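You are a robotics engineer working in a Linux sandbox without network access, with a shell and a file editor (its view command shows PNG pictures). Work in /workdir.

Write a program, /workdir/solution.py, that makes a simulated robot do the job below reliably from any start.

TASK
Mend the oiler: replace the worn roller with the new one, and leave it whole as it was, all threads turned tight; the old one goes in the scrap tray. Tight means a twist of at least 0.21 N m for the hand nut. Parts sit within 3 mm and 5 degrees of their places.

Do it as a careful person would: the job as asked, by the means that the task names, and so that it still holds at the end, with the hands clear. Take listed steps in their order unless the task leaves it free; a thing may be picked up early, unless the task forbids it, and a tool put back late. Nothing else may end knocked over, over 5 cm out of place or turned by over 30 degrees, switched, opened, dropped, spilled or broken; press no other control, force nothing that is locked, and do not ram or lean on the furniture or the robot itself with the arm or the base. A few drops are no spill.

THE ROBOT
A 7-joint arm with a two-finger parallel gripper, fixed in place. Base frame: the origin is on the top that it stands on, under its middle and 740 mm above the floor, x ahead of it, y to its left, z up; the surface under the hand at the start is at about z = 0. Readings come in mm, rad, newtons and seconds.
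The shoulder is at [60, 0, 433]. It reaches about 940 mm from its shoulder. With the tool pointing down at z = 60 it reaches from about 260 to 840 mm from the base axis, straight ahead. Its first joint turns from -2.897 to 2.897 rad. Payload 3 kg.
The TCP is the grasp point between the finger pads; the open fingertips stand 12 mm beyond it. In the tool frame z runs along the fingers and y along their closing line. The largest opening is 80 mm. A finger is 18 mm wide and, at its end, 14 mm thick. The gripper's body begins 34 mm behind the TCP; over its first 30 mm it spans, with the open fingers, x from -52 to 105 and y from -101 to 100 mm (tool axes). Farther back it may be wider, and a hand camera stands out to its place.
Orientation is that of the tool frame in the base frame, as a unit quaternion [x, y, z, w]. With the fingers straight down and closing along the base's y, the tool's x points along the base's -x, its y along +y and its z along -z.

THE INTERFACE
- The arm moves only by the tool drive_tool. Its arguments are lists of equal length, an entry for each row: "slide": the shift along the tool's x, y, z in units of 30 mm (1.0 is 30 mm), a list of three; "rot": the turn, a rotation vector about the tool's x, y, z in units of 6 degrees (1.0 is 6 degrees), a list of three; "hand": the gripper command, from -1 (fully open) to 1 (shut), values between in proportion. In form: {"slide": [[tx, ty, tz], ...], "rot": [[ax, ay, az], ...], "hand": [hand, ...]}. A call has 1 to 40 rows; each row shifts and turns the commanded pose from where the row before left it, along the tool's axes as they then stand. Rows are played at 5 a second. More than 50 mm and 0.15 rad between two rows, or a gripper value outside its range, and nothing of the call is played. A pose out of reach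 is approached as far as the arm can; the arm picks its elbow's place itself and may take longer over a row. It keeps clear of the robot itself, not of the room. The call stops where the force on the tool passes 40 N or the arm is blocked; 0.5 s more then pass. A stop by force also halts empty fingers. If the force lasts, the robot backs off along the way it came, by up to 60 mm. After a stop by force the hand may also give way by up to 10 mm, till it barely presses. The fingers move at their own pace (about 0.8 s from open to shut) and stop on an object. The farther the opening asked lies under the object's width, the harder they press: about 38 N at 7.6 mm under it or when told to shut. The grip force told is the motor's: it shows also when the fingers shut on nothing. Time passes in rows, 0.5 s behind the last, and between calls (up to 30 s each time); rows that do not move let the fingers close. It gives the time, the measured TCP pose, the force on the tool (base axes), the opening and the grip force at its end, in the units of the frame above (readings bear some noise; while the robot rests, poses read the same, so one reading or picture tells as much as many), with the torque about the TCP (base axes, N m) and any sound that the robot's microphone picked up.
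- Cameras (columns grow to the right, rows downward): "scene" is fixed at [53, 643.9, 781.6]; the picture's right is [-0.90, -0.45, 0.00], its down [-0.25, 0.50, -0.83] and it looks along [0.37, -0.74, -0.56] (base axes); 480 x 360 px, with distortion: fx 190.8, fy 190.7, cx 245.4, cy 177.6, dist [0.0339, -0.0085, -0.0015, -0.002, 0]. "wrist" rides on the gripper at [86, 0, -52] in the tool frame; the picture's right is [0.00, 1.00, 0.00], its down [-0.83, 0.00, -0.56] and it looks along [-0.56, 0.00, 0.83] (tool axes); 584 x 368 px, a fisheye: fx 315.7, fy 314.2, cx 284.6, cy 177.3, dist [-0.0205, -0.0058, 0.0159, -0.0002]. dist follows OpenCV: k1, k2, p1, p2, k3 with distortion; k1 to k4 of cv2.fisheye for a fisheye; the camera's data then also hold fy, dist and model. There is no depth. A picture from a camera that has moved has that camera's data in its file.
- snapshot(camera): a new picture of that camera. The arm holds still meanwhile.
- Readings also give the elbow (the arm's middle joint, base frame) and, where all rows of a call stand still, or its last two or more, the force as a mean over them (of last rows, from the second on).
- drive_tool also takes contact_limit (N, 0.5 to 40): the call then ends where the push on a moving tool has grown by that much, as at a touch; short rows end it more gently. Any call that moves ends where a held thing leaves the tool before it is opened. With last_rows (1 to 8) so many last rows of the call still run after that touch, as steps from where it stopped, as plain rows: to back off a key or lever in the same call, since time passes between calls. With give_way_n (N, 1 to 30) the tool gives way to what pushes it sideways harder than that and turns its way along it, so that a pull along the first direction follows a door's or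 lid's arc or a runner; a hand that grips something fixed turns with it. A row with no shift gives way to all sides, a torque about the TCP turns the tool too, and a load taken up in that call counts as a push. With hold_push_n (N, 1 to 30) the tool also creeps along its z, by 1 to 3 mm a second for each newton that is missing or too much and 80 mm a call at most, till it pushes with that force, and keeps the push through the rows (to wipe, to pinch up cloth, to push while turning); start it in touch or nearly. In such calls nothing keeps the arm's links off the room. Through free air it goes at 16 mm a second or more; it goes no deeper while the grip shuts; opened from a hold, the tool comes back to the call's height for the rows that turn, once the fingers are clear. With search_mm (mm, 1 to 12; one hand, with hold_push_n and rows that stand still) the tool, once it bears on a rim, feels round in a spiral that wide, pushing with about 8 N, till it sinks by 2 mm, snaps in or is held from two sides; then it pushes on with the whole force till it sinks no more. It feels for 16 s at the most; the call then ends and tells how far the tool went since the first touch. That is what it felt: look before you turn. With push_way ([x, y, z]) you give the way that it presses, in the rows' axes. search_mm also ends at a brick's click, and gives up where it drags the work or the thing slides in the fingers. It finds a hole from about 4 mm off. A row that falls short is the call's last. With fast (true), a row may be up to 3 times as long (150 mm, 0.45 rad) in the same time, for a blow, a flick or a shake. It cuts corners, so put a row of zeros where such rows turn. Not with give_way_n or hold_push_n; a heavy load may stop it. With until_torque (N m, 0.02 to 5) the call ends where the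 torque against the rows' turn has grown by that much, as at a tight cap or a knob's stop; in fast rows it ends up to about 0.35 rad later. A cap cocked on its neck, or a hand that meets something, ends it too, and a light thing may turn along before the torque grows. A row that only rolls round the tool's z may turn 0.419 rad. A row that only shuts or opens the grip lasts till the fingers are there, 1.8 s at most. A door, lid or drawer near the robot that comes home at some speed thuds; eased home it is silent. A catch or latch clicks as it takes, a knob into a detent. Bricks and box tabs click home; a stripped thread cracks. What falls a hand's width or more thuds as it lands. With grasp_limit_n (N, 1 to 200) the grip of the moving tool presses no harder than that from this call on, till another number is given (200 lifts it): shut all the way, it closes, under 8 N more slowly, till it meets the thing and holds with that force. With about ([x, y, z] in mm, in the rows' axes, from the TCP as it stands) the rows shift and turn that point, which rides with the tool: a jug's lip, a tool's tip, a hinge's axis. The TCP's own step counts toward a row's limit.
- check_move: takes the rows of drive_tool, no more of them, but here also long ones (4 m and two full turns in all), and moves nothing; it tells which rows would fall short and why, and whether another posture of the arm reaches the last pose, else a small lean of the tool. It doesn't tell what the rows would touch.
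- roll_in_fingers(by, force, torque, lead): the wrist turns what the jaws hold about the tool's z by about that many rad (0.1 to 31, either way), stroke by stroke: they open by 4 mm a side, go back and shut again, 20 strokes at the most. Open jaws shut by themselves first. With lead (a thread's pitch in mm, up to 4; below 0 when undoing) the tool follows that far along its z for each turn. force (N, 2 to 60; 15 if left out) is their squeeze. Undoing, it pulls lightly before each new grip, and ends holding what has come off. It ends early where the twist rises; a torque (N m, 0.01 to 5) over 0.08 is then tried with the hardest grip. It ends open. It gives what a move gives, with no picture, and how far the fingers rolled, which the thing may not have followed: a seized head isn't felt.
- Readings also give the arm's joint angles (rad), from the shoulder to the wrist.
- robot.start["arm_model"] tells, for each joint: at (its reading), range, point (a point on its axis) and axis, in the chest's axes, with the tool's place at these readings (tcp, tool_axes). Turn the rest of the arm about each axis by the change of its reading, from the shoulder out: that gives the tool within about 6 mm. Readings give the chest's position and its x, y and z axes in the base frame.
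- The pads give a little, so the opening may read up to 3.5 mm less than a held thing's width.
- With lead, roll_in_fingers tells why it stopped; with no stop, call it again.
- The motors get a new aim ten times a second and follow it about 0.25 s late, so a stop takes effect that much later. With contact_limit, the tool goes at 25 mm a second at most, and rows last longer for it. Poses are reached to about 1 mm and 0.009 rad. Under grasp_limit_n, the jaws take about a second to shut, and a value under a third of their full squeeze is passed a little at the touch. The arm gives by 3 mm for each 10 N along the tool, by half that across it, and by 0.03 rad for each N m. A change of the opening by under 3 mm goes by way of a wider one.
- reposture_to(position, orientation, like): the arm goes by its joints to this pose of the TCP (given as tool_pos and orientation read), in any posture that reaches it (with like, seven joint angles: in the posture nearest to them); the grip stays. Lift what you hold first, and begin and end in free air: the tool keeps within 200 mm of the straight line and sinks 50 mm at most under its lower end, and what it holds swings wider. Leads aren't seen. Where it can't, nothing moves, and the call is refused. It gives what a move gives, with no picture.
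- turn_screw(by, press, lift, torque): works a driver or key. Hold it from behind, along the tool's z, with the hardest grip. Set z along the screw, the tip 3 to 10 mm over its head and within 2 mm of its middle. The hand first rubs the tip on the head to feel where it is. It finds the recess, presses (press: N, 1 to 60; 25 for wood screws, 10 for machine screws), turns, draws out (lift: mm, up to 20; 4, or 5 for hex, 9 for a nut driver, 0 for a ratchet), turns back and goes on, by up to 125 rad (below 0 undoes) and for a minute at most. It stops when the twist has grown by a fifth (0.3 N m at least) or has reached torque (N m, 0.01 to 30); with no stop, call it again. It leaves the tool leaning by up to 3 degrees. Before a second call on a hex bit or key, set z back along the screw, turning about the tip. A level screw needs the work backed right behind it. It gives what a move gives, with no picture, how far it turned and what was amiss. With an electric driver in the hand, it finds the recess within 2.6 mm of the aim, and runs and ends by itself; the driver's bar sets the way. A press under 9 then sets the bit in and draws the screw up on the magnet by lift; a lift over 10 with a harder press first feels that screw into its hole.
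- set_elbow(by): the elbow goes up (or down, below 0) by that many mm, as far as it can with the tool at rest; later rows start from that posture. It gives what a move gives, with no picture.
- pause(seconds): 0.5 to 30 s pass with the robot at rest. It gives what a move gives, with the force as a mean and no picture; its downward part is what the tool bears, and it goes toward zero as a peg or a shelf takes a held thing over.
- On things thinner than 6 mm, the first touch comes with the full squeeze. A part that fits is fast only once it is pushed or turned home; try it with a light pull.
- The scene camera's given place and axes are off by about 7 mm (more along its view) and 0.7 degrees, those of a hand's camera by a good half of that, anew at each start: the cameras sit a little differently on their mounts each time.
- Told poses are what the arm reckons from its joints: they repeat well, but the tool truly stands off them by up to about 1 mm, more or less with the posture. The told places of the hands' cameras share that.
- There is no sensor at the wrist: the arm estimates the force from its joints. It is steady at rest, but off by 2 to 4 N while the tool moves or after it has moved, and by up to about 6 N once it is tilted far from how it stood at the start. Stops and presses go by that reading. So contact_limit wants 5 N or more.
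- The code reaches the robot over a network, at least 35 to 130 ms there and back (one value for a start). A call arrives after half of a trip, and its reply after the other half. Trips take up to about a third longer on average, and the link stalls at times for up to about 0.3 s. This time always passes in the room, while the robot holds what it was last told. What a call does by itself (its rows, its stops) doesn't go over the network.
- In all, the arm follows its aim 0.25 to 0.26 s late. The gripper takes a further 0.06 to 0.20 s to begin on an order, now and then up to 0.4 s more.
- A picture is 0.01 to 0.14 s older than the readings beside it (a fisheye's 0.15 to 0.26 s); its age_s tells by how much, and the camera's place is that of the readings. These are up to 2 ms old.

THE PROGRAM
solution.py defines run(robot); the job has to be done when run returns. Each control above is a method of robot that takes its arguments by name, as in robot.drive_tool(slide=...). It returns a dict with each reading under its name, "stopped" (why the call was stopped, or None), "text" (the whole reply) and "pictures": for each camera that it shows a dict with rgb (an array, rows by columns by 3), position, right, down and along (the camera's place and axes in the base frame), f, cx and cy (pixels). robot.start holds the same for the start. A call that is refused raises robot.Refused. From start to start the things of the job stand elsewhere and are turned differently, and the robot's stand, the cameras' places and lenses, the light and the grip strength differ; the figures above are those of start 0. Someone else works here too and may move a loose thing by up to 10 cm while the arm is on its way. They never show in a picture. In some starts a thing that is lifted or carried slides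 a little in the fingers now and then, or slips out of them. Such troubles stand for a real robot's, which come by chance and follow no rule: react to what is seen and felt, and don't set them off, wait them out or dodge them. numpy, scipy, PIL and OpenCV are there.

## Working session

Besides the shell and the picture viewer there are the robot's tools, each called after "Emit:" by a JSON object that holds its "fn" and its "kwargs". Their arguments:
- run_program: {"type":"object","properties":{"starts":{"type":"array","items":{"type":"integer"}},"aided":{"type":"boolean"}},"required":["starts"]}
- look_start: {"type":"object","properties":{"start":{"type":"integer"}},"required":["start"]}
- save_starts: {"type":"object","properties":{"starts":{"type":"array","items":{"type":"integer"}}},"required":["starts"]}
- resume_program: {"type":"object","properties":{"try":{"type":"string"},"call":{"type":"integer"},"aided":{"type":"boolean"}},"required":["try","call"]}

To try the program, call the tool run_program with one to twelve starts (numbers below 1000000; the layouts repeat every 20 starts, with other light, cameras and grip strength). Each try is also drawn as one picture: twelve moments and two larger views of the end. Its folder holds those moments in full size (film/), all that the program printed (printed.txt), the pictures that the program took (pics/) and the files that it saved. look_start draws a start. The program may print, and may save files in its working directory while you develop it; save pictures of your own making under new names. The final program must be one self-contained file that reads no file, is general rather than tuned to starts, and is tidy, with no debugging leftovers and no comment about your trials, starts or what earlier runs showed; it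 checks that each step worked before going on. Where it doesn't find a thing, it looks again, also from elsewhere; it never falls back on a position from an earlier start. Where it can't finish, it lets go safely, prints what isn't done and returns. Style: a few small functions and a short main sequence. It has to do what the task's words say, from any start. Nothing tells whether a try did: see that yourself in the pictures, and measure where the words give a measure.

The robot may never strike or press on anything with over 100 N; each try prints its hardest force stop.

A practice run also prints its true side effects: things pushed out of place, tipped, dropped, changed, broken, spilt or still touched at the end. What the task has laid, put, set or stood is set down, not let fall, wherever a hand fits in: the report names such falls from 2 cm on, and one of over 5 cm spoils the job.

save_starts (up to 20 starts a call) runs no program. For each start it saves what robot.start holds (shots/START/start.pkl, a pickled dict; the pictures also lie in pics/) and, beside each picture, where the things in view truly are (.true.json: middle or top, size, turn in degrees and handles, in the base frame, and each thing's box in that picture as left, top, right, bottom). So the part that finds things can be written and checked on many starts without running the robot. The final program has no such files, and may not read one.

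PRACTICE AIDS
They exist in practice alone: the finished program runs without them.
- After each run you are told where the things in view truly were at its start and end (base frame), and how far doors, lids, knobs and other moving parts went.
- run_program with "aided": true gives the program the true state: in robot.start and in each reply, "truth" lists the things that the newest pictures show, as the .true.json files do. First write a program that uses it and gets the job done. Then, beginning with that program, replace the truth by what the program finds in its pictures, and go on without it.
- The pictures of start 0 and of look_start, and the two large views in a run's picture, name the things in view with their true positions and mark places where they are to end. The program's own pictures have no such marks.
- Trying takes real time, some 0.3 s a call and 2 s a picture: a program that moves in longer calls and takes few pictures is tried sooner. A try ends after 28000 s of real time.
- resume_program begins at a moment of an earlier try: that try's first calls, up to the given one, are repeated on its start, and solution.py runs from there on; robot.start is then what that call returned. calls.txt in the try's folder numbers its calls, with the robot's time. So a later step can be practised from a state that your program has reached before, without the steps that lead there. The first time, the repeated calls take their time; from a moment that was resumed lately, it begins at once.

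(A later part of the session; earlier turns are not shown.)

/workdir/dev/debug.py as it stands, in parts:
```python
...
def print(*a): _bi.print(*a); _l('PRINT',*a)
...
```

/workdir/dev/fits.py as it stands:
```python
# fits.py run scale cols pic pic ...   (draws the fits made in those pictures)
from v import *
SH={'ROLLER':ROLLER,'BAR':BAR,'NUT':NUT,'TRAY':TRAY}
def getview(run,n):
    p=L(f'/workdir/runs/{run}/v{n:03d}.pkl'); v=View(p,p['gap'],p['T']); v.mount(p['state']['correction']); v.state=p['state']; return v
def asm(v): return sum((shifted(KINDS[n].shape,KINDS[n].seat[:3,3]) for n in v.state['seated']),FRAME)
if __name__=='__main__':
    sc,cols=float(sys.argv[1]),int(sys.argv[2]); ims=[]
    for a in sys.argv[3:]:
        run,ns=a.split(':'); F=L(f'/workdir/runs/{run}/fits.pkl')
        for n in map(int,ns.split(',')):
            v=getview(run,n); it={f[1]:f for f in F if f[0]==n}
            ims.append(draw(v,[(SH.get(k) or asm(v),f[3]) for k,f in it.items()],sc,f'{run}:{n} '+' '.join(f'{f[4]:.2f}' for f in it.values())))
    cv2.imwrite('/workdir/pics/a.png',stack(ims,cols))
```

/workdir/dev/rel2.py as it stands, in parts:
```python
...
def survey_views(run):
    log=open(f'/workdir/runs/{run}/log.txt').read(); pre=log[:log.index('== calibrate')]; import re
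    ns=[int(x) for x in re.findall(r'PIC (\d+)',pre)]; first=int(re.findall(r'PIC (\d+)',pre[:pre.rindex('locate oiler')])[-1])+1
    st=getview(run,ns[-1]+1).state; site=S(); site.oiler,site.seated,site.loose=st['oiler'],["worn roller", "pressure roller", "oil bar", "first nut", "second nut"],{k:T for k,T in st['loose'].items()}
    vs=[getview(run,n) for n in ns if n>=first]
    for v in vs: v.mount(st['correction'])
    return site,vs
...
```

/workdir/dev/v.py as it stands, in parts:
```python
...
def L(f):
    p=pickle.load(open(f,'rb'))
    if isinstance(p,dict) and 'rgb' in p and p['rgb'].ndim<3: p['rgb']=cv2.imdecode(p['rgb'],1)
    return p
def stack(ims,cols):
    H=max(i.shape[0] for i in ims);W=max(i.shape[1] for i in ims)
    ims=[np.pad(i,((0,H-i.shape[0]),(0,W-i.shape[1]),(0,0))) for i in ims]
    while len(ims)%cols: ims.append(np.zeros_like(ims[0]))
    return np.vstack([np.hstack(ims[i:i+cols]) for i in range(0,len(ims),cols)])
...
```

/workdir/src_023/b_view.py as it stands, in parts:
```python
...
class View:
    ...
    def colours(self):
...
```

View /workdir/pics/a.png

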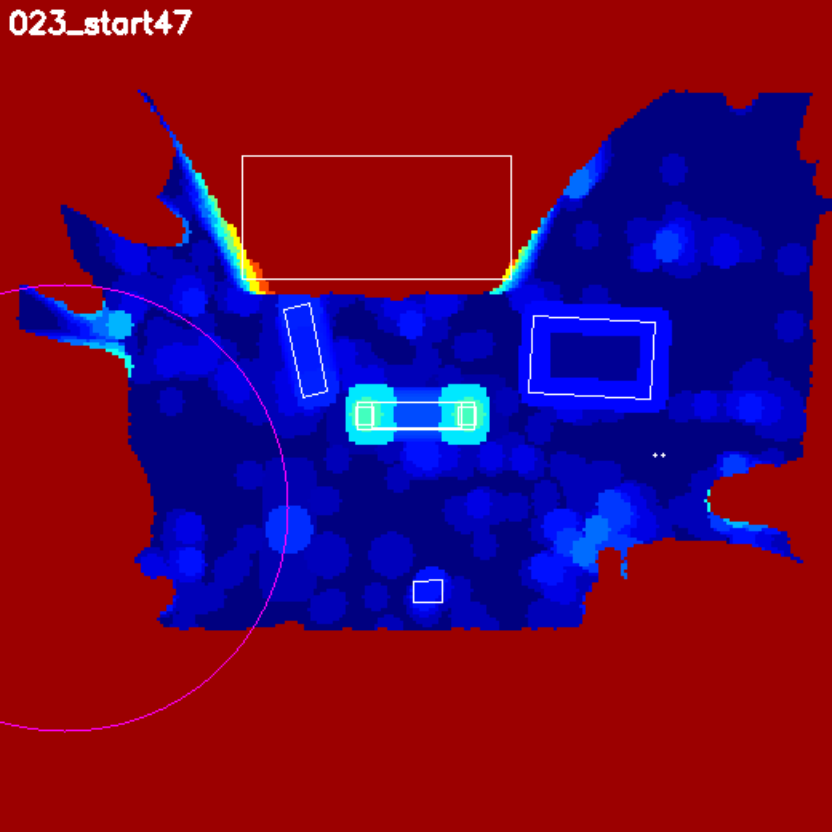

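```bash
cd /workdir/dev; cat > t22.py <<'E'
from t15 import *
site,vs=survey_views(sys.argv[1]); ims=[]
for v in vs[:int(sys.argv[2]) if len(sys.argv)>2 else 6]:
    im=v.lens['rgb'][...,::-1].copy(); m=im.copy(); m[~v.colours['wood']]=(255,0,255); ims+= [im,m]
cv2.imwrite('/workdir/pics/a.png',cv2.resize(stack(ims,4),None,fx=.8,fy=.8,interpolation=cv2.INTER_AREA))
E
python3 t22.py 023_start47 8
```

```text
(no output)
```

View /workdir/pics/a.png

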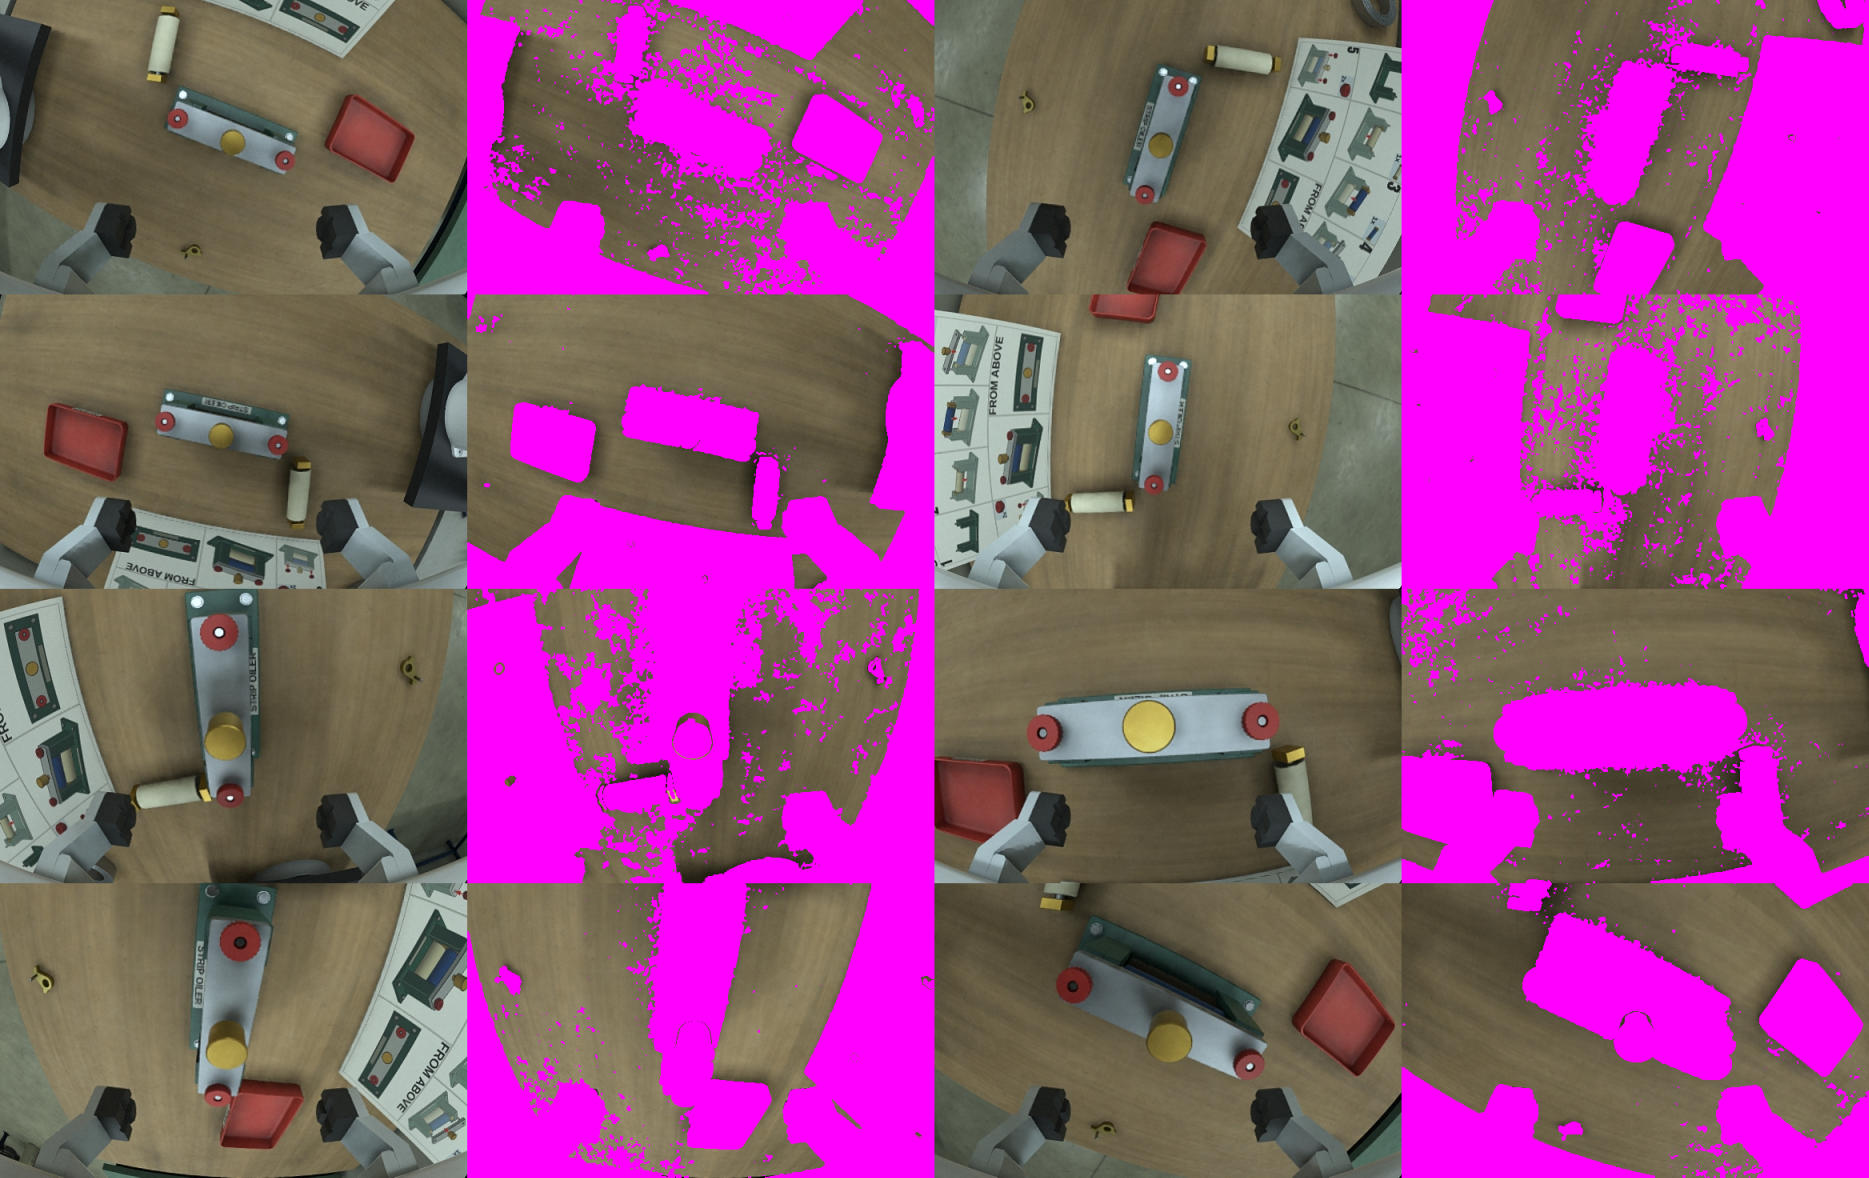

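Emit:
{"fn": "save_starts", "kwargs": {"starts": [100,101,102,103,104,105,106,107,108,109,110,111,112,113,114,115,116,117,118,119]}}

```text
shots/100: start.pkl, pics/000_scene.true.json, pics/000_wrist.true.json
shots/101: start.pkl, pics/000_scene.true.json, pics/000_wrist.true.json
shots/102: start.pkl, pics/000_scene.true.json, pics/000_wrist.true.json
shots/103: start.pkl, pics/000_scene.true.json, pics/000_wrist.true.json
shots/104: start.pkl, pics/000_scene.true.json, pics/000_wrist.true.json
shots/105: start.pkl, pics/000_scene.true.json, pics/000_wrist.true.json
shots/106: start.pkl, pics/000_scene.true.json, pics/000_wrist.true.json
shots/107: start.pkl, pics/000_scene.true.json, pics/000_wrist.true.json
shots/108: start.pkl, pics/000_scene.true.json, pics/000_wrist.true.json
shots/109: start.pkl, pics/000_scene.true.json, pics/000_wrist.true.json
shots/110: start.pkl, pics/000_scene.true.json, pics/000_wrist.true.json
shots/111: start.pkl, pics/000_scene.true.json, pics/000_wrist.true.json
shots/112: start.pkl, pics/000_scene.true.json, pics/000_wrist.true.json
shots/113: start.pkl, pics/000_scene.true.json, pics/000_wrist.true.json
shots/114: start.pkl, pics/000_scene.true.json, pics/000_wrist.true.json
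shots/115: start.pkl, pics/000_scene.true.json, pics/000_wrist.true.json
shots/116: start.pkl, pics/000_scene.true.json, pics/000_wrist.true.json
shots/117: start.pkl, pics/000_scene.true.json, pics/000_wrist.true.json
shots/118: start.pkl, pics/000_scene.true.json, pics/000_wrist.true.json
shots/119: start.pkl, pics/000_scene.true.json, pics/000_wrist.true.json
```

```bash
cd /workdir/dev; cat > t23.py <<'E'
from fits import *
def chroma(rgb):
    s=cv2.GaussianBlur(cv2.GaussianBlur(rgb.astype(np.float32),(0,0),.9),(0,0),.8); r,g,b=np.log(s+4).transpose(2,0,1); return r-g,g-b,g
def mode(w,y):
    h,we,ye=np.histogram2d(w.ravel(),y.ravel(),bins=(50,55),range=((-.05,.45),(.15,.7))); h=cv2.GaussianBlur(h,(0,0),1.5)
    i,j=np.unravel_index(h.argmax(),h.shape); return we[i]+.005,ye[j]+.005
if __name__=='__main__':
  for d in sorted(glob.glob('/workdir/runs/02[13]_*')+glob.glob('/workdir/runs/016_*')):
    M=[]
    for f in sorted(glob.glob(d+'/v*.pkl'))[:60]:
        w,y,l=chroma(L(f)['rgb'][::1,::1]); M.append(mode(w[::2,::2],y[::2,::2]))
    M=np.array(M); m=np.median(M,0); out=np.where(abs(M-m).max(1)>.05)[0]
    print(d[14:],m,'sd',np.delete(M,out,0).std(0),'out',[(int(i),*(M[i]-m).round(2).tolist()) for i in out[:6]])
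E
python3 t23.py
```

```text
016_start0 [0.22 0.33] sd [0.   0.01] out []
016_start10 [0.2 0.3] sd [0.   0.01] out [(20, -0.17, -0.13), (25, -0.17, -0.13), (26, -0.17, -0.13), (27, -0.17, -0.13), (28, -0.17, -0.13)]
016_start11 [0.24 0.41] sd [0. 0.] out []
016_start12 [0.24 0.36] sd [0.   0.01] out []
016_start15 [0.21 0.34] sd [0.01 0.01] out []
016_start16 [0.27 0.38] sd [0.01 0.01] out [(0, -0.18, -0.15), (1, -0.18, -0.15), (3, -0.18, -0.14), (4, -0.18, -0.14)]
016_start17 [0.27 0.38] sd [0.   0.01] out []
016_start18 [0.2  0.27] sd [0. 0.] out [(3, -0.16, -0.12), (4, -0.16, -0.12)]
016_start19 [0.26 0.44] sd [0.   0.01] out []
016_start2 [0.24 0.38] sd [0.   0.01] out [(20, -0.16, -0.13), (21, -0.16, -0.14)]
016_start6 [0.21 0.34] sd [0. 0.] out []
016_start7 [0.16 0.33] sd [0.01 0.01] out []
021_start20 [0.18 0.32] sd [0.   0.01] out []
021_start21 [0.16 0.3 ] sd [0.01 0.01] out [(1, -0.17, -0.15), (3, -0.17, -0.15), (4, -0.17, -0.15)]
021_start23 [0.21 0.38] sd [0.   0.01] out []
021_start24 [0.24 0.39] sd [0.   0.01] out []
021_start25 [0.2  0.38] sd [0.   0.01] out []
021_start27 [0.22 0.35] sd [0.01 0.01] out []
021_start28 [0.17 0.32] sd [0.   0.01] out []
021_start29 [0.12 0.27] sd [0.   0.01] out []
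021_start30 [0.17 0.29] sd [0. 0.] out []
021_start33 [0.18 0.31] sd [0.   0.01] out []
021_start37 [0.18 0.31] sd [0.   0.01] out []
021_start38 [0.22 0.38] sd [0.   0.01] out []
023_start42 [0.18 0.38] sd [0.   0.01] out []
023_start45 [0.27 0.41] sd [0.   0.01] out []
023_start46 [0.21 0.38] sd [0.   0.01] out []
023_start47 [0.09 0.28] sd [0.   0.01] out []
023_start48 [0.2 0.3] sd [0.   0.01] out []
023_start49 [0.18 0.38] sd [0.   0.01] out [(0, -0.17, -0.19)]
023_start51 [0.18 0.32] sd [0.   0.01] out []
023_start52 [0.24 0.4 ] sd [0.   0.01] out []
023_start54 [0.21 0.3 ] sd [0.   0.01] out []
023_start55 [0.23 0.36] sd [0.   0.01] out []
023_start56 [0.21 0.33] sd [0.   0.01] out [(0, -0.17, -0.14), (1, -0.17, -0.14), (3, -0.17, -0.14), (4, -0.17, -0.14)]
023_start57 [0.23 0.36] sd [0.   0.01] out [(0, -0.17, -0.2)]
```

```bash
cd /workdir && wc -l src/*.py && cat src/a_base.py src/b_view.py
```

```text
  180 src/a_base.py
  158 src/b_view.py
  137 src/c_arm.py
  297 src/d_site.py
  464 src/e_job.py
 1236 total
"""Mend the strip oiler: swap its worn roller for the new one and build it up again.

Lengths are in mm and angles in degrees, unless a name says otherwise. A pose is a 4 x 4 matrix.
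"""
from collections import namedtuple
from contextlib import suppress
from functools import cached_property
from itertools import chain, combinations, product

import cv2
import numpy as np
from numpy.linalg import inv, norm
from scipy.ndimage import maximum_filter1d
from scipy.optimize import least_squares
from scipy.spatial.transform import Rotation


class Mishap(Exception):
    """A step did not work."""


# ---------------------------------------------------------------- geometry

def pose(x=0, y=0, z=0, yaw=0, pitch=0, roll=0):
    T = np.eye(4)
    T[:3, :3] = Rotation.from_euler("ZYX", [yaw, pitch, roll], degrees=True).as_matrix()
    T[:3, 3] = x, y, z
    return T


def nudge(step):
    """The pose (or poses) for a shift and a rotation vector, six numbers in all."""
    T = np.tile(np.eye(4), step.shape[:-1] + (1, 1))
    T[..., :3, :3] = Rotation.from_rotvec(np.radians(step[..., 3:])).as_matrix()
    T[..., :3, 3] = step[..., :3]
    return T


def step_between(A, B):
    """The shift and rotation vector that lead from pose A to pose B, in the axes of A."""
    D = inv(A) @ B
    return np.r_[D[:3, 3], np.degrees(Rotation.from_matrix(D[:3, :3]).as_rotvec())]


def raised(T, height):
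    return pose(z=height) @ T


def apply(T, points):
    return points @ T[..., :3, :3].swapaxes(-1, -2) + T[..., None, :3, 3]


def bearing(vector):
    return np.degrees(np.arctan2(vector[1], vector[0]))


def footing(T):
    """The level pose on the bench under a thing, however it has tumbled."""
    return pose(*T[:2, 3], yaw=bearing(T[:, 0]) if abs(T[2, 0]) < 0.9 else bearing(T[:, 1]) - 90)


def tilt(T):
    return np.degrees(np.arccos(np.clip(T[2, 2], -1, 1)))


def withdrawn(T, height):
    """A hand pose drawn up by a height, in the plane between its fingers."""
    way = AXES[2] - T[2, 1] * T[:3, 1]
    return pose(*height * way / way[2]) @ T


def hand_pose(x=0, y=0, z=0, heading=0, lean=0, roll=0):
    """Fingers down, the camera behind them as seen along the heading; a lean lifts the camera."""
    return pose(x, y, z, heading) @ pose(roll=roll) @ pose(pitch=180 + lean)


# ---------------------------------------------------------------- shapes

AXES = np.eye(3)
Solid = namedtuple("Solid", "centre half axis")


def box(xs, ys, zs, axis=None):
    """A box; with an axis, the cylinder that fills it. One number stands for a centred width."""
    spans = np.array([(-s / 2, s / 2) if np.isscalar(s) else sorted(s) for s in (xs, ys, zs)])
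    return Solid(spans.mean(1), np.diff(spans)[:, 0] / 2, axis)


def shifted(shape, by):
    return [solid._replace(centre=solid.centre + by) for solid in shape]


def cloud(shape, spacing):
    """Points that fill a shape."""
    points = []
    for centre, half, axis in shape:
        ticks = [np.linspace(-1, 1, int(np.ceil(2 * h / spacing)) + 1) for h in half]
        unit = np.stack(np.meshgrid(*ticks), -1).reshape(-1, 3)
        if axis is not None:
            across = np.arange(3) != axis
            unit[:, across] /= np.maximum(1, norm(unit[:, across], axis=1, keepdims=True))
        points.append(centre + unit * half)
    return np.vstack(points)


def contour(solid, eye, spacing):
    """Points on a solid's edges and on its outline as seen from the eye, with their tangents."""
    centre, half, k = solid

    def line(middle, k):
        ticks = np.linspace(-1, 1, max(3, int(2 * half[k] / spacing)) + 2)[1:-1, None]
        return np.c_[middle + ticks * half[k] * AXES[k], np.tile(AXES[k], (len(ticks), 1))]

    def spoke(angle):
        return np.outer(np.cos(angle), AXES[k - 2]) + np.outer(np.sin(angle), AXES[k - 1])

    if k is None:
        return np.vstack([line(centre + half * (a * AXES[k - 1] + b * AXES[k - 2]), k)
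                          for k, a, b in product(range(3), (-1, 1), (-1, 1))])
    radius, to_eye = half[k - 1], (eye - centre)[[k - 2, k - 1]]
    angles = np.linspace(0, 2 * np.pi, max(16, int(7 * radius / spacing)), endpoint=False)
    pieces = [np.c_[centre + end * half * AXES[k] + radius * spoke(angles), spoke(angles + np.pi / 2)]
              for end in (-1, 1)]
    if norm(to_eye) > radius:
        sides = np.radians(bearing(to_eye)) + np.arccos(radius / norm(to_eye)) * np.array([-1, 1])
        pieces += [line(middle, k) for middle in centre + radius * spoke(sides)]
    return np.vstack(pieces)


def hidden(points, eye, solid):
    """Which points the solid hides from the eye."""
    centre, half, k = solid
    normals, depths = np.vstack([AXES, -AXES]), np.r_[half, half]
    if k is not None:
        angles = np.arange(32) * np.pi / 16
        facets = np.outer(np.cos(angles), AXES[k - 2]) + np.outer(np.sin(angles), AXES[k - 1])
        normals, depths = np.vstack([normals, facets]), np.r_[depths, np.full(32, half[k - 1])]
    rate = (eye - points) @ normals.T
    crossing = (depths - 0.25 - (points - centre) @ normals.T) / np.where(rate == 0, 1e-9, rate)
    return np.where(rate < 0, crossing, 0).max(1) < np.where(rate >= 0, crossing, 1).min(1)


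def outline(shape, in_camera, around=()):
    """The edge points of a shape that the camera sees past the solids around it, and their tangents."""
    eye = inv(in_camera)[:3, 3]
    edges = np.vstack([contour(solid, eye, max(1, norm(eye - solid.centre) / 70)) for solid in shape])
    for solid in [*shape, *around]:
        edges = edges[~hidden(edges[:, :3], eye, solid)]
    return edges[:, :3], edges[:, 3:]


SIDES = (-1, 1)
FRAME = ([box(235.6, 83.3, (0, 9))]
         + [box((70.5 * s, 89.8 * s), 51.2, (9, 101)) for s in SIDES]
         + [box((56 * s, 70.5 * s), (15 * t, 25.6 * t), (9, 101)) for s in SIDES for t in SIDES]
         + [box((76.6 * s, 83.4 * s), 6.8, (101, 126), 2) for s in SIDES])
ROLLER = [box(104.6, 39.4, 39.4, 0)] + [box((57.8 * s, 69.8 * s), 25.1, 43.4) for s in SIDES]
BAR = ([box(183.8, 44, (-35.4, -23.2)), box(29.4, 29.4, (-12, 10.4), 2), box(31.6, 31.6, (10.4, 12.4), 2)]
       + [box((75.4 * s, 84.6 * s), 9.2, (-23.22, -23.2), 2) for s in SIDES])
NUT = [box(26.3, 26.3, (-5.4, 4.6), 2), box(16, 16, (-10.5, -5.4), 2), box(8.7, 8.7, (4.58, 4.6), 2)]
TRAY = ([box(190, 120, (0, 4))] + [box(190, (57 * s, 60 * s), (4, 35)) for s in SIDES]
        + [box((92 * s, 95 * s), 120, (4, 35)) for s in SIDES])
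PALM = [box(44, 202, (-34, -50)), box(64, 206, (-50, -105)), box((-53, 0), 44, (-43, -80)),
        box((25, 90), 30, (-65, -95))]
CAMERA, CAMERA_SEAT = [box(44, 42, (-28, 0))], pose(86, 0, -52, pitch=-34)
WRIST, FOREARM = [box(130, 130, (-105, -330), 2)], [box(136, (-65, 135), 136, 1)]


def hand_cloud(gap, spacing):
    return np.vstack([cloud(PALM + fingers(gap), spacing), apply(CAMERA_SEAT, cloud(CAMERA, spacing))])


def within(shape, points):
    """Whether any of the points lies inside a shape made of boxes."""
    return any((abs(points - centre) < half).all(1).any() for centre, half, _ in shape)


def fingers(gap):
    return [box(width, (s * (gap / 2 + inner), s * (gap / 2 + outer)), span) for s in SIDES
            for width, inner, outer, span in ((21, -1, 16, (-10, 13)), (24, 4, 29, (-45, -8)))]


# ---------------------------------------------------------------- seeing

class View:
    """One picture of the hand camera. Colours are judged against that of the bench."""

    def __init__(self, picture, gap, tool):
        self.lens, self.gap, self.tool = picture, gap, tool
        self.told = pose(*picture["position"])
        axes = np.array([picture[name] for name in ("right", "down", "along")]).T
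        self.told[:3, :3] = Rotation.from_matrix(axes).as_matrix()
        self.smooth = cv2.GaussianBlur(picture["rgb"].astype(np.float32), (0, 0), 0.9)
        self.tone = np.log(self.smooth + 45)
        self.mount(np.eye(4))

    def mount(self, correction):
        """Take the camera to sit off its told place by this much."""
        self.camera = self.told @ correction
        self.blind = self.silhouette(fingers(self.gap), self.tool, 3)

    def pixels(self, points):
        """Where points, given in the camera's axes, lie in the picture."""
        lens = self.lens
        off_axis = np.hypot(points[..., 0], points[..., 1]) + 1e-9
        angle = np.minimum(np.arctan2(off_axis, points[..., 2]), 1.4)
        scale = angle * np.polyval([*lens["dist"][::-1], 1], angle ** 2) / off_axis
        return points[..., :2] * scale[..., None] * [lens["f"], lens["fy"]] + [lens["cx"], lens["cy"]]

    def on_level(self, pixels, height):
        """Where the rays through these pixels meet a level plane."""
        lens = self.lens
        matrix = np.array([[lens["f"], 0, lens["cx"]], [0, lens["fy"], lens["cy"]], [0, 0, 1]])
        flat = cv2.fisheye.undistortPoints(pixels.reshape(-1, 1, 2).astype(float), matrix, np.array(lens["dist"]))
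        rays = np.c_[flat[:, 0], np.ones(len(flat))] @ self.camera[:3, :3].T
        drop = (height - self.camera[2, 3]) / np.minimum(rays[:, 2:], -1e-3)
        return self.camera[:2, 3] + rays[:, :2] * drop

    def lookup(self, image, pixels, *layer):
        """The image's values at these pixels, and which of the pixels are in plain sight."""
        exact = np.rint(pixels).astype(int)
        inside = np.clip(exact, 2, np.array(image.shape[1::-1]) - 3)
        index = inside[..., 1], inside[..., 0]
        return image[index + layer], (exact == inside).all(-1) & ~self.blind[index]

    def silhouette(self, shape, place, margin):
        mask = np.zeros(self.tone.shape[:2], np.uint8)
        for solid in shape:
            pixels = self.pixels(apply(inv(self.camera) @ place, cloud([solid], solid.half.max() / 2)))
            cv2.fillConvexPoly(mask, cv2.convexHull(np.rint(pixels).astype(np.int32)), 1)
        return cv2.dilate(mask, np.ones((2 * margin + 1,) * 2, np.uint8)) > 0

    @cached_property
    def colours(self):
        red, green, blue = np.log(cv2.GaussianBlur(self.smooth, (0, 0), 0.8) + 4).transpose(2, 0, 1)
        warm, yellow = red - green, green - blue
        woody = (warm > 0.11) & (warm < 0.4) & (yellow > 0.22) & (yellow < 0.6)
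        warm, yellow, light = (tone - np.median(np.r_[tone[woody], usual])
                               for tone, usual in ((warm, 0.2), (yellow, 0.35), (green, 4.8)))
        bleached = (warm < -0.07) & (warm > -0.36) & (yellow > -0.6)
        return {"wood": (warm > -0.07) & (warm < 0.13) & (yellow > -0.12) & (yellow < 0.2) & (light > -0.9),
                "red": (warm > 0.25) & (yellow < 0.2), "blue": yellow < -0.65,
                "cream": bleached & (light > -0.25), "metal": (bleached & (light > -0.8)) | (yellow > 0.25),
                "brown": (light < -0.6) & (warm > -0.15) & (warm < 0.2) & (yellow > -0.3) & (yellow < 0.2)}

    def patches(self, colour, height):
        """Each patch of a colour, taken to lie at this height: its pose, length, width and share of bench around."""
        mask = cv2.morphologyEx(np.uint8(self.colours[colour] & ~self.blind), cv2.MORPH_OPEN, np.ones((3, 3)))
        for rim in cv2.findContours(mask, cv2.RETR_EXTERNAL, cv2.CHAIN_APPROX_NONE)[0]:
            if len(rim) > 14:
                rim = rim[:, 0]
                (x, y), sides, yaw = cv2.minAreaRect(np.float32(self.on_level(rim, height)))
                outward = rim - rim.mean(0)
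                wood, seen = self.lookup(self.colours["wood"] | self.colours["red"],
                                         rim + 8 * outward / norm(outward, axis=1)[:, None])
                yield (pose(x, y, height, yaw + 90 * (sides[1] > sides[0])), max(sides), min(sides),
                       (wood & seen).sum() / (seen.sum() + 1))

    def project_edges(self, in_camera, points, tangents):
        pixels = self.pixels(apply(in_camera, points))
        normals = (self.pixels(apply(in_camera, points + 0.1 * tangents)) - pixels)[..., ::-1] * [1, -1]
        return pixels, normals / (norm(normals, axis=-1, keepdims=True) + 1e-9)

    @cached_property
    def edge_distance(self):
        """For each pixel and each of eight directions, how far off the nearest such edge is."""
        tone = cv2.GaussianBlur(self.tone - 0.6 * self.tone.mean(2, keepdims=True), (0, 0), 0.9)
        dx, dy = (cv2.Sobel(tone, cv2.CV_32F, *order) / 8 for order in ((1, 0), (0, 1)))
        angle = np.arctan2(2 * (dx * dy).sum(2), (dx * dx - dy * dy).sum(2)) / 2
        strength = 1e4 * np.sqrt((dx * dx + dy * dy).sum(2))
        edges = cv2.Canny(*((strength * f(angle)).astype(np.int16) for f in (np.cos, np.sin)),
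                          110, 180, L2gradient=True) > 0
        return np.dstack([cv2.distanceTransform(
            np.uint8(~(edges & (np.cos(2 * (angle - k * np.pi / 8)) > 0.75))), cv2.DIST_L2, 3) for k in range(8)])

    def support(self, in_camera, points, tangents, tolerance):
        """The share of an outline that lies on edges of the picture, for one pose or many."""
        pixels, normals = self.project_edges(in_camera, points, tangents)
        direction = np.rint(np.arctan2(normals[..., 1], normals[..., 0]) * 8 / np.pi).astype(int) % 8
        distance, seen = self.lookup(self.edge_distance, pixels, direction)
        hits = np.exp(-0.5 * (distance / tolerance) ** 2) * seen
        return hits.sum(-1) / (seen.sum(-1) + 0.1 * (~seen).sum(-1) + 1)

    def match_edges(self, in_camera, shape, around, reach):
        """For the shape's edge points: the picture's nearest edge, its normal, and a weight."""
        points, tangents = outline(shape, in_camera, around)
        pixels, normals = self.project_edges(in_camera, points, tangents)
        seen = self.lookup(self.blind, pixels)[1]
        points, pixels, normals = points[seen], pixels[seen], normals[seen]
        if not seen.any():
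            return points, pixels, normals, np.zeros(0)
        offsets = np.arange(-reach - 1.5, reach + 1.6, 0.5)
        scan = pixels[:, None] + offsets[:, None] * normals[:, None]
        beside = normals[:, None, ::-1] * [1, -1]
        tone = sum(cv2.remap(self.tone, np.float32(scan + k * beside), None, cv2.INTER_LINEAR,
                             borderMode=cv2.BORDER_REPLICATE) for k in (-1.5, 0, 1.5)) / 3
        change = tone[:, 2:] - tone[:, :-2]
        change = norm(change - 0.6 * change.mean(2, keepdims=True), axis=2)
        before, here, after, offsets = change[:, :-2], change[:, 1:-1], change[:, 2:], offsets[2:-2]
        peaks = here * (here >= before) * (here >= after)
        best = (np.minimum(peaks, 0.12) * np.exp(-(offsets / reach) ** 2)).argmax(1)
        index = np.arange(len(points)), best
        finer = (before - after)[index] / np.minimum((before - 2 * here + after)[index], -1e-9)
        found = pixels + (offsets[best] + 0.25 * np.clip(finer, -1, 1))[:, None] * normals
        return points, found, normals, np.clip((peaks[index] - 0.014) / 0.04, 0, 1)


def align(views, shape, in_camera, spread, reaches, around=()):
    """The numbers, each likely within its spread, for which in_camera(view, numbers) fits the edges."""
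    numbers = np.zeros(len(spread))
    for reach in reaches:
        matches = [view.match_edges(in_camera(view, numbers * spread), shape, around, reach) for view in views]

        def misfit(numbers):
            gaps = np.concatenate([
                weights * ((view.pixels(apply(in_camera(view, numbers * spread), points)) - found) * normals).sum(1)
                for view, (points, found, normals, weights) in zip(views, matches)])
            return np.r_[np.sign(gaps) * np.sqrt(np.log1p((4 * gaps / reach) ** 2)) * reach / 6, numbers]

        numbers = least_squares(misfit, numbers, max_nfev=12).x
    return numbers * spread


def locate(view, shape, guess, spread, around=()):
    """The pose near the guess that best fits the picture, and the share of its outline that is found."""
    spread, random = np.array(spread, float), np.random.default_rng(0)
    start = inv(view.camera) @ guess
    points, tangents = outline(shape, start, around)
    sparse = slice(None, None, len(points) // 250 + 1)
    blur = 150 * spread[:3].max() / norm(start[:3, 3])
    best = np.zeros((1, 6))
    for scale in (1, 0.5, 0.25, 0.12, 0.06):
        trials = np.r_[best, random.choice(best, 900) + scale * random.normal(size=(900, 6))]
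        scores = view.support(start @ nudge(trials * spread), points[sparse], tangents[sparse], max(1.5, blur * scale))
        best = trials[np.argsort(0.004 * (trials ** 2).sum(1) - scores)[:25]]
    start = start @ nudge(best[0] * spread)
    found = start @ nudge(align([view], shape, lambda _, step: start @ nudge(step), spread, (5, 3, 2, 2), around))
    return view.camera @ found, view.support(found, *outline(shape, found, around), 2)
```

```bash
cd /workdir && cat src/c_arm.py
```

```text
# ---------------------------------------------------------------- moving

SHOULDER = np.array([60, 0, 0])
SHOULDER_HEIGHT, WRIST_BEHIND, WRIST_ASIDE = 433, 207, 88
FOLDED, STRETCHED = 180, 708


def wrist(T):
    """Where the wrist's joint lies for a hand pose: behind the hand and aside, toward the shoulder."""
    way = inv(T)[:3] @ np.r_[SHOULDER[:2], SHOULDER_HEIGHT, 1]
    return T @ pose(z=-WRIST_BEHIND, yaw=bearing(way)) @ pose(WRIST_ASIDE)


def stretch(T):
    return norm(wrist(T)[:3, 3] - SHOULDER - [0, 0, SHOULDER_HEIGHT])


def within_reach(T):
    """The pose, drawn in or out if it lies too far from the robot or too near."""
    outward = pose(yaw=bearing(T[:3, 3] - SHOULDER))[:2, 0]
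    for _ in range(300):
        distance = stretch(T)
        if FOLDED <= distance <= STRETCHED:
            break
        T = pose(*outward * np.sign(FOLDED - distance)) @ T
    return T


def polar(T):
    """Radius, azimuth, height and wrist twist of a hand pose, and what is left of its turn."""
    x, y, z = T[:3, 3] - SHOULDER
    azimuth, heading = bearing((x, y)), bearing(T[:3, 1]) - 90
    twist = (azimuth - heading + 225) % 360 - 225
    return np.array([np.hypot(x, y), azimuth, z, twist]), pose(yaw=-heading) @ pose(*-T[:3, 3]) @ T


def path(A, B, step, turn=8):
    """Poses from A to B that go round the robot and keep the wrist within its range."""
    (a, slant_a), (b, slant_b) = polar(A), polar(B)
    change, swing = b - a, step_between(slant_a, slant_b)
    length = norm([change[0], np.radians(change[1]) * max(a[0], b[0]), change[2]])
    count = int(np.ceil(max(1, length / step, (abs(change[1] - change[3]) + norm(swing)) / turn)))
    poses = []
    for share in np.linspace(0, 1, count + 1)[1:]:
        radius, azimuth, z, twist = a + share * change
        poses.append(pose(*SHOULDER, azimuth) @ pose(radius, 0, z, -twist) @ slant_a @ nudge(share * swing))
    return [within_reach(T) for T in poses]


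class Arm:
    """The arm and gripper: aim is the commanded pose, tool the measured one."""

    def __init__(self, robot):
        self.robot, self.opening = robot, 80
        self.note(robot.start)
        self.aim = self.tool

    def note(self, reply):
        self.reply, self.gap = reply, reply["finger_gap"]
        self.tool = pose(*reply["tool_pos"])
        self.tool[:3, :3] = Rotation.from_quat(reply["orientation"]).as_matrix()

    def rows(self, poses):
        """Rows through the poses, rounded as finely as the arm takes them, and the pose where they end."""
        aim, steps = self.aim, np.zeros((len(poses), 6))
        for step, T in zip(steps, poses):
            exact = step_between(aim, T)
            step[:] = np.r_[exact[:3].round(1), np.degrees(np.radians(exact[3:]).round(3))]
            aim = aim @ nudge(step)
        return {"slide": (steps[:, :3] / 30).tolist(), "rot": (steps[:, 3:] / 6).tolist(),
                "hand": [1 - self.opening / 40] * len(poses)}, aim

    def play(self, poses, **options):
        """Go through the poses; tell whether the arm got to the last one."""
        for first in range(0, len(poses), 40):
            rows, aim = self.rows(poses[first:first + 40])
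            try:
                self.note(self.robot.drive_tool(**rows, **options))
            except self.robot.Refused as refusal:
                raise Mishap(f"a move was refused ({refusal})") from None
            self.aim = aim
            if self.reply["stopped"] or "out of reach" in self.reply["text"] or "search_mm" in options:
                self.aim = self.tool
                return False
        return True

    def go(self, *goals, step=45):
        """Move through free air."""
        self.aim = self.aim @ nudge(step_between(self.aim, self.tool) / 2)
        poses = [self.aim]
        for goal in goals:
            poses += path(poses[-1], within_reach(goal), step)
        if not self.play(poses[1:] + poses[-1:]):
            raise Mishap("the arm was stopped on its way")

    def feel(self, goal, limit, step=5):
        """Go to a pose, or straight up by a height, minding contact; tell whether the way was free."""
        goal = raised(self.aim, goal) if np.isscalar(goal) else goal
        far = [T for T in path(self.aim, goal, step, 1) if norm((T - goal)[:3, 3]) > 7]
        return self.play(far + path([self.aim, *far][-1], goal, min(step, 2), 1), contact_limit=limit)

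    def grip(self, opening):
        self.opening = min(80, opening)
        self.play([self.aim])

    def roll_left(self, way):
        """How far the wrist can still roll one way: clockwise from above is 1."""
        twist, joint = polar(self.aim)[0][3], np.degrees(self.reply["joint angles"][6])
        return min(90 - joint, 105 - twist) if way > 0 else max(-180 - joint, -195 - twist)

    def spin(self, angle, lead=0):
        """Roll about the fingers, clockwise from above, advancing by a thread's lead."""
        shares = np.linspace(0, 1, int(abs(angle) / 23) + 2)[1:]
        if not self.play([self.aim @ pose(z=lead * share * angle / 360, yaw=share * angle) for share in shares]):
            raise Mishap("the wrist was stopped in a turn")

    def unwind(self):
        """Work near the base can swing the elbow round or take a joint to its end; undo that high in the air."""
        joints = np.array(self.reply["joint angles"])
        if abs(joints[2]) > 1.5 or abs(joints[:, None] - self.robot.start["arm_model"]["range"]).min() < 0.15:
            self.play(path(self.aim, raised(self.aim, 420 - self.aim[2, 3]), 40))
            azimuth = polar(self.aim)[0][1]
            above = pose(*SHOULDER, azimuth) @ hand_pose(430, 0, 420)
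            with suppress(self.robot.Refused):
                self.note(self.robot.reposture_to(position=above[:3, 3].tolist(),
                                                  orientation=Rotation.from_matrix(above[:3, :3]).as_quat().tolist(),
                                                  like=[np.radians(azimuth), 0, 0, 2, 0, 1.1, 0]))
                self.aim = self.tool

    def can_reach(self, goal):
        if not -205 < polar(goal)[0][3] < 115 or not FOLDED + 3 < stretch(goal) < STRETCHED - 3:
            return False
        above = within_reach(raised(goal, max(0, 200 - goal[2, 3])))
        rows, _ = self.rows(path(self.aim, above, 100, 25) + path(above, goal, 100))
        return "would fall short" not in self.robot.check_move(**rows)
```

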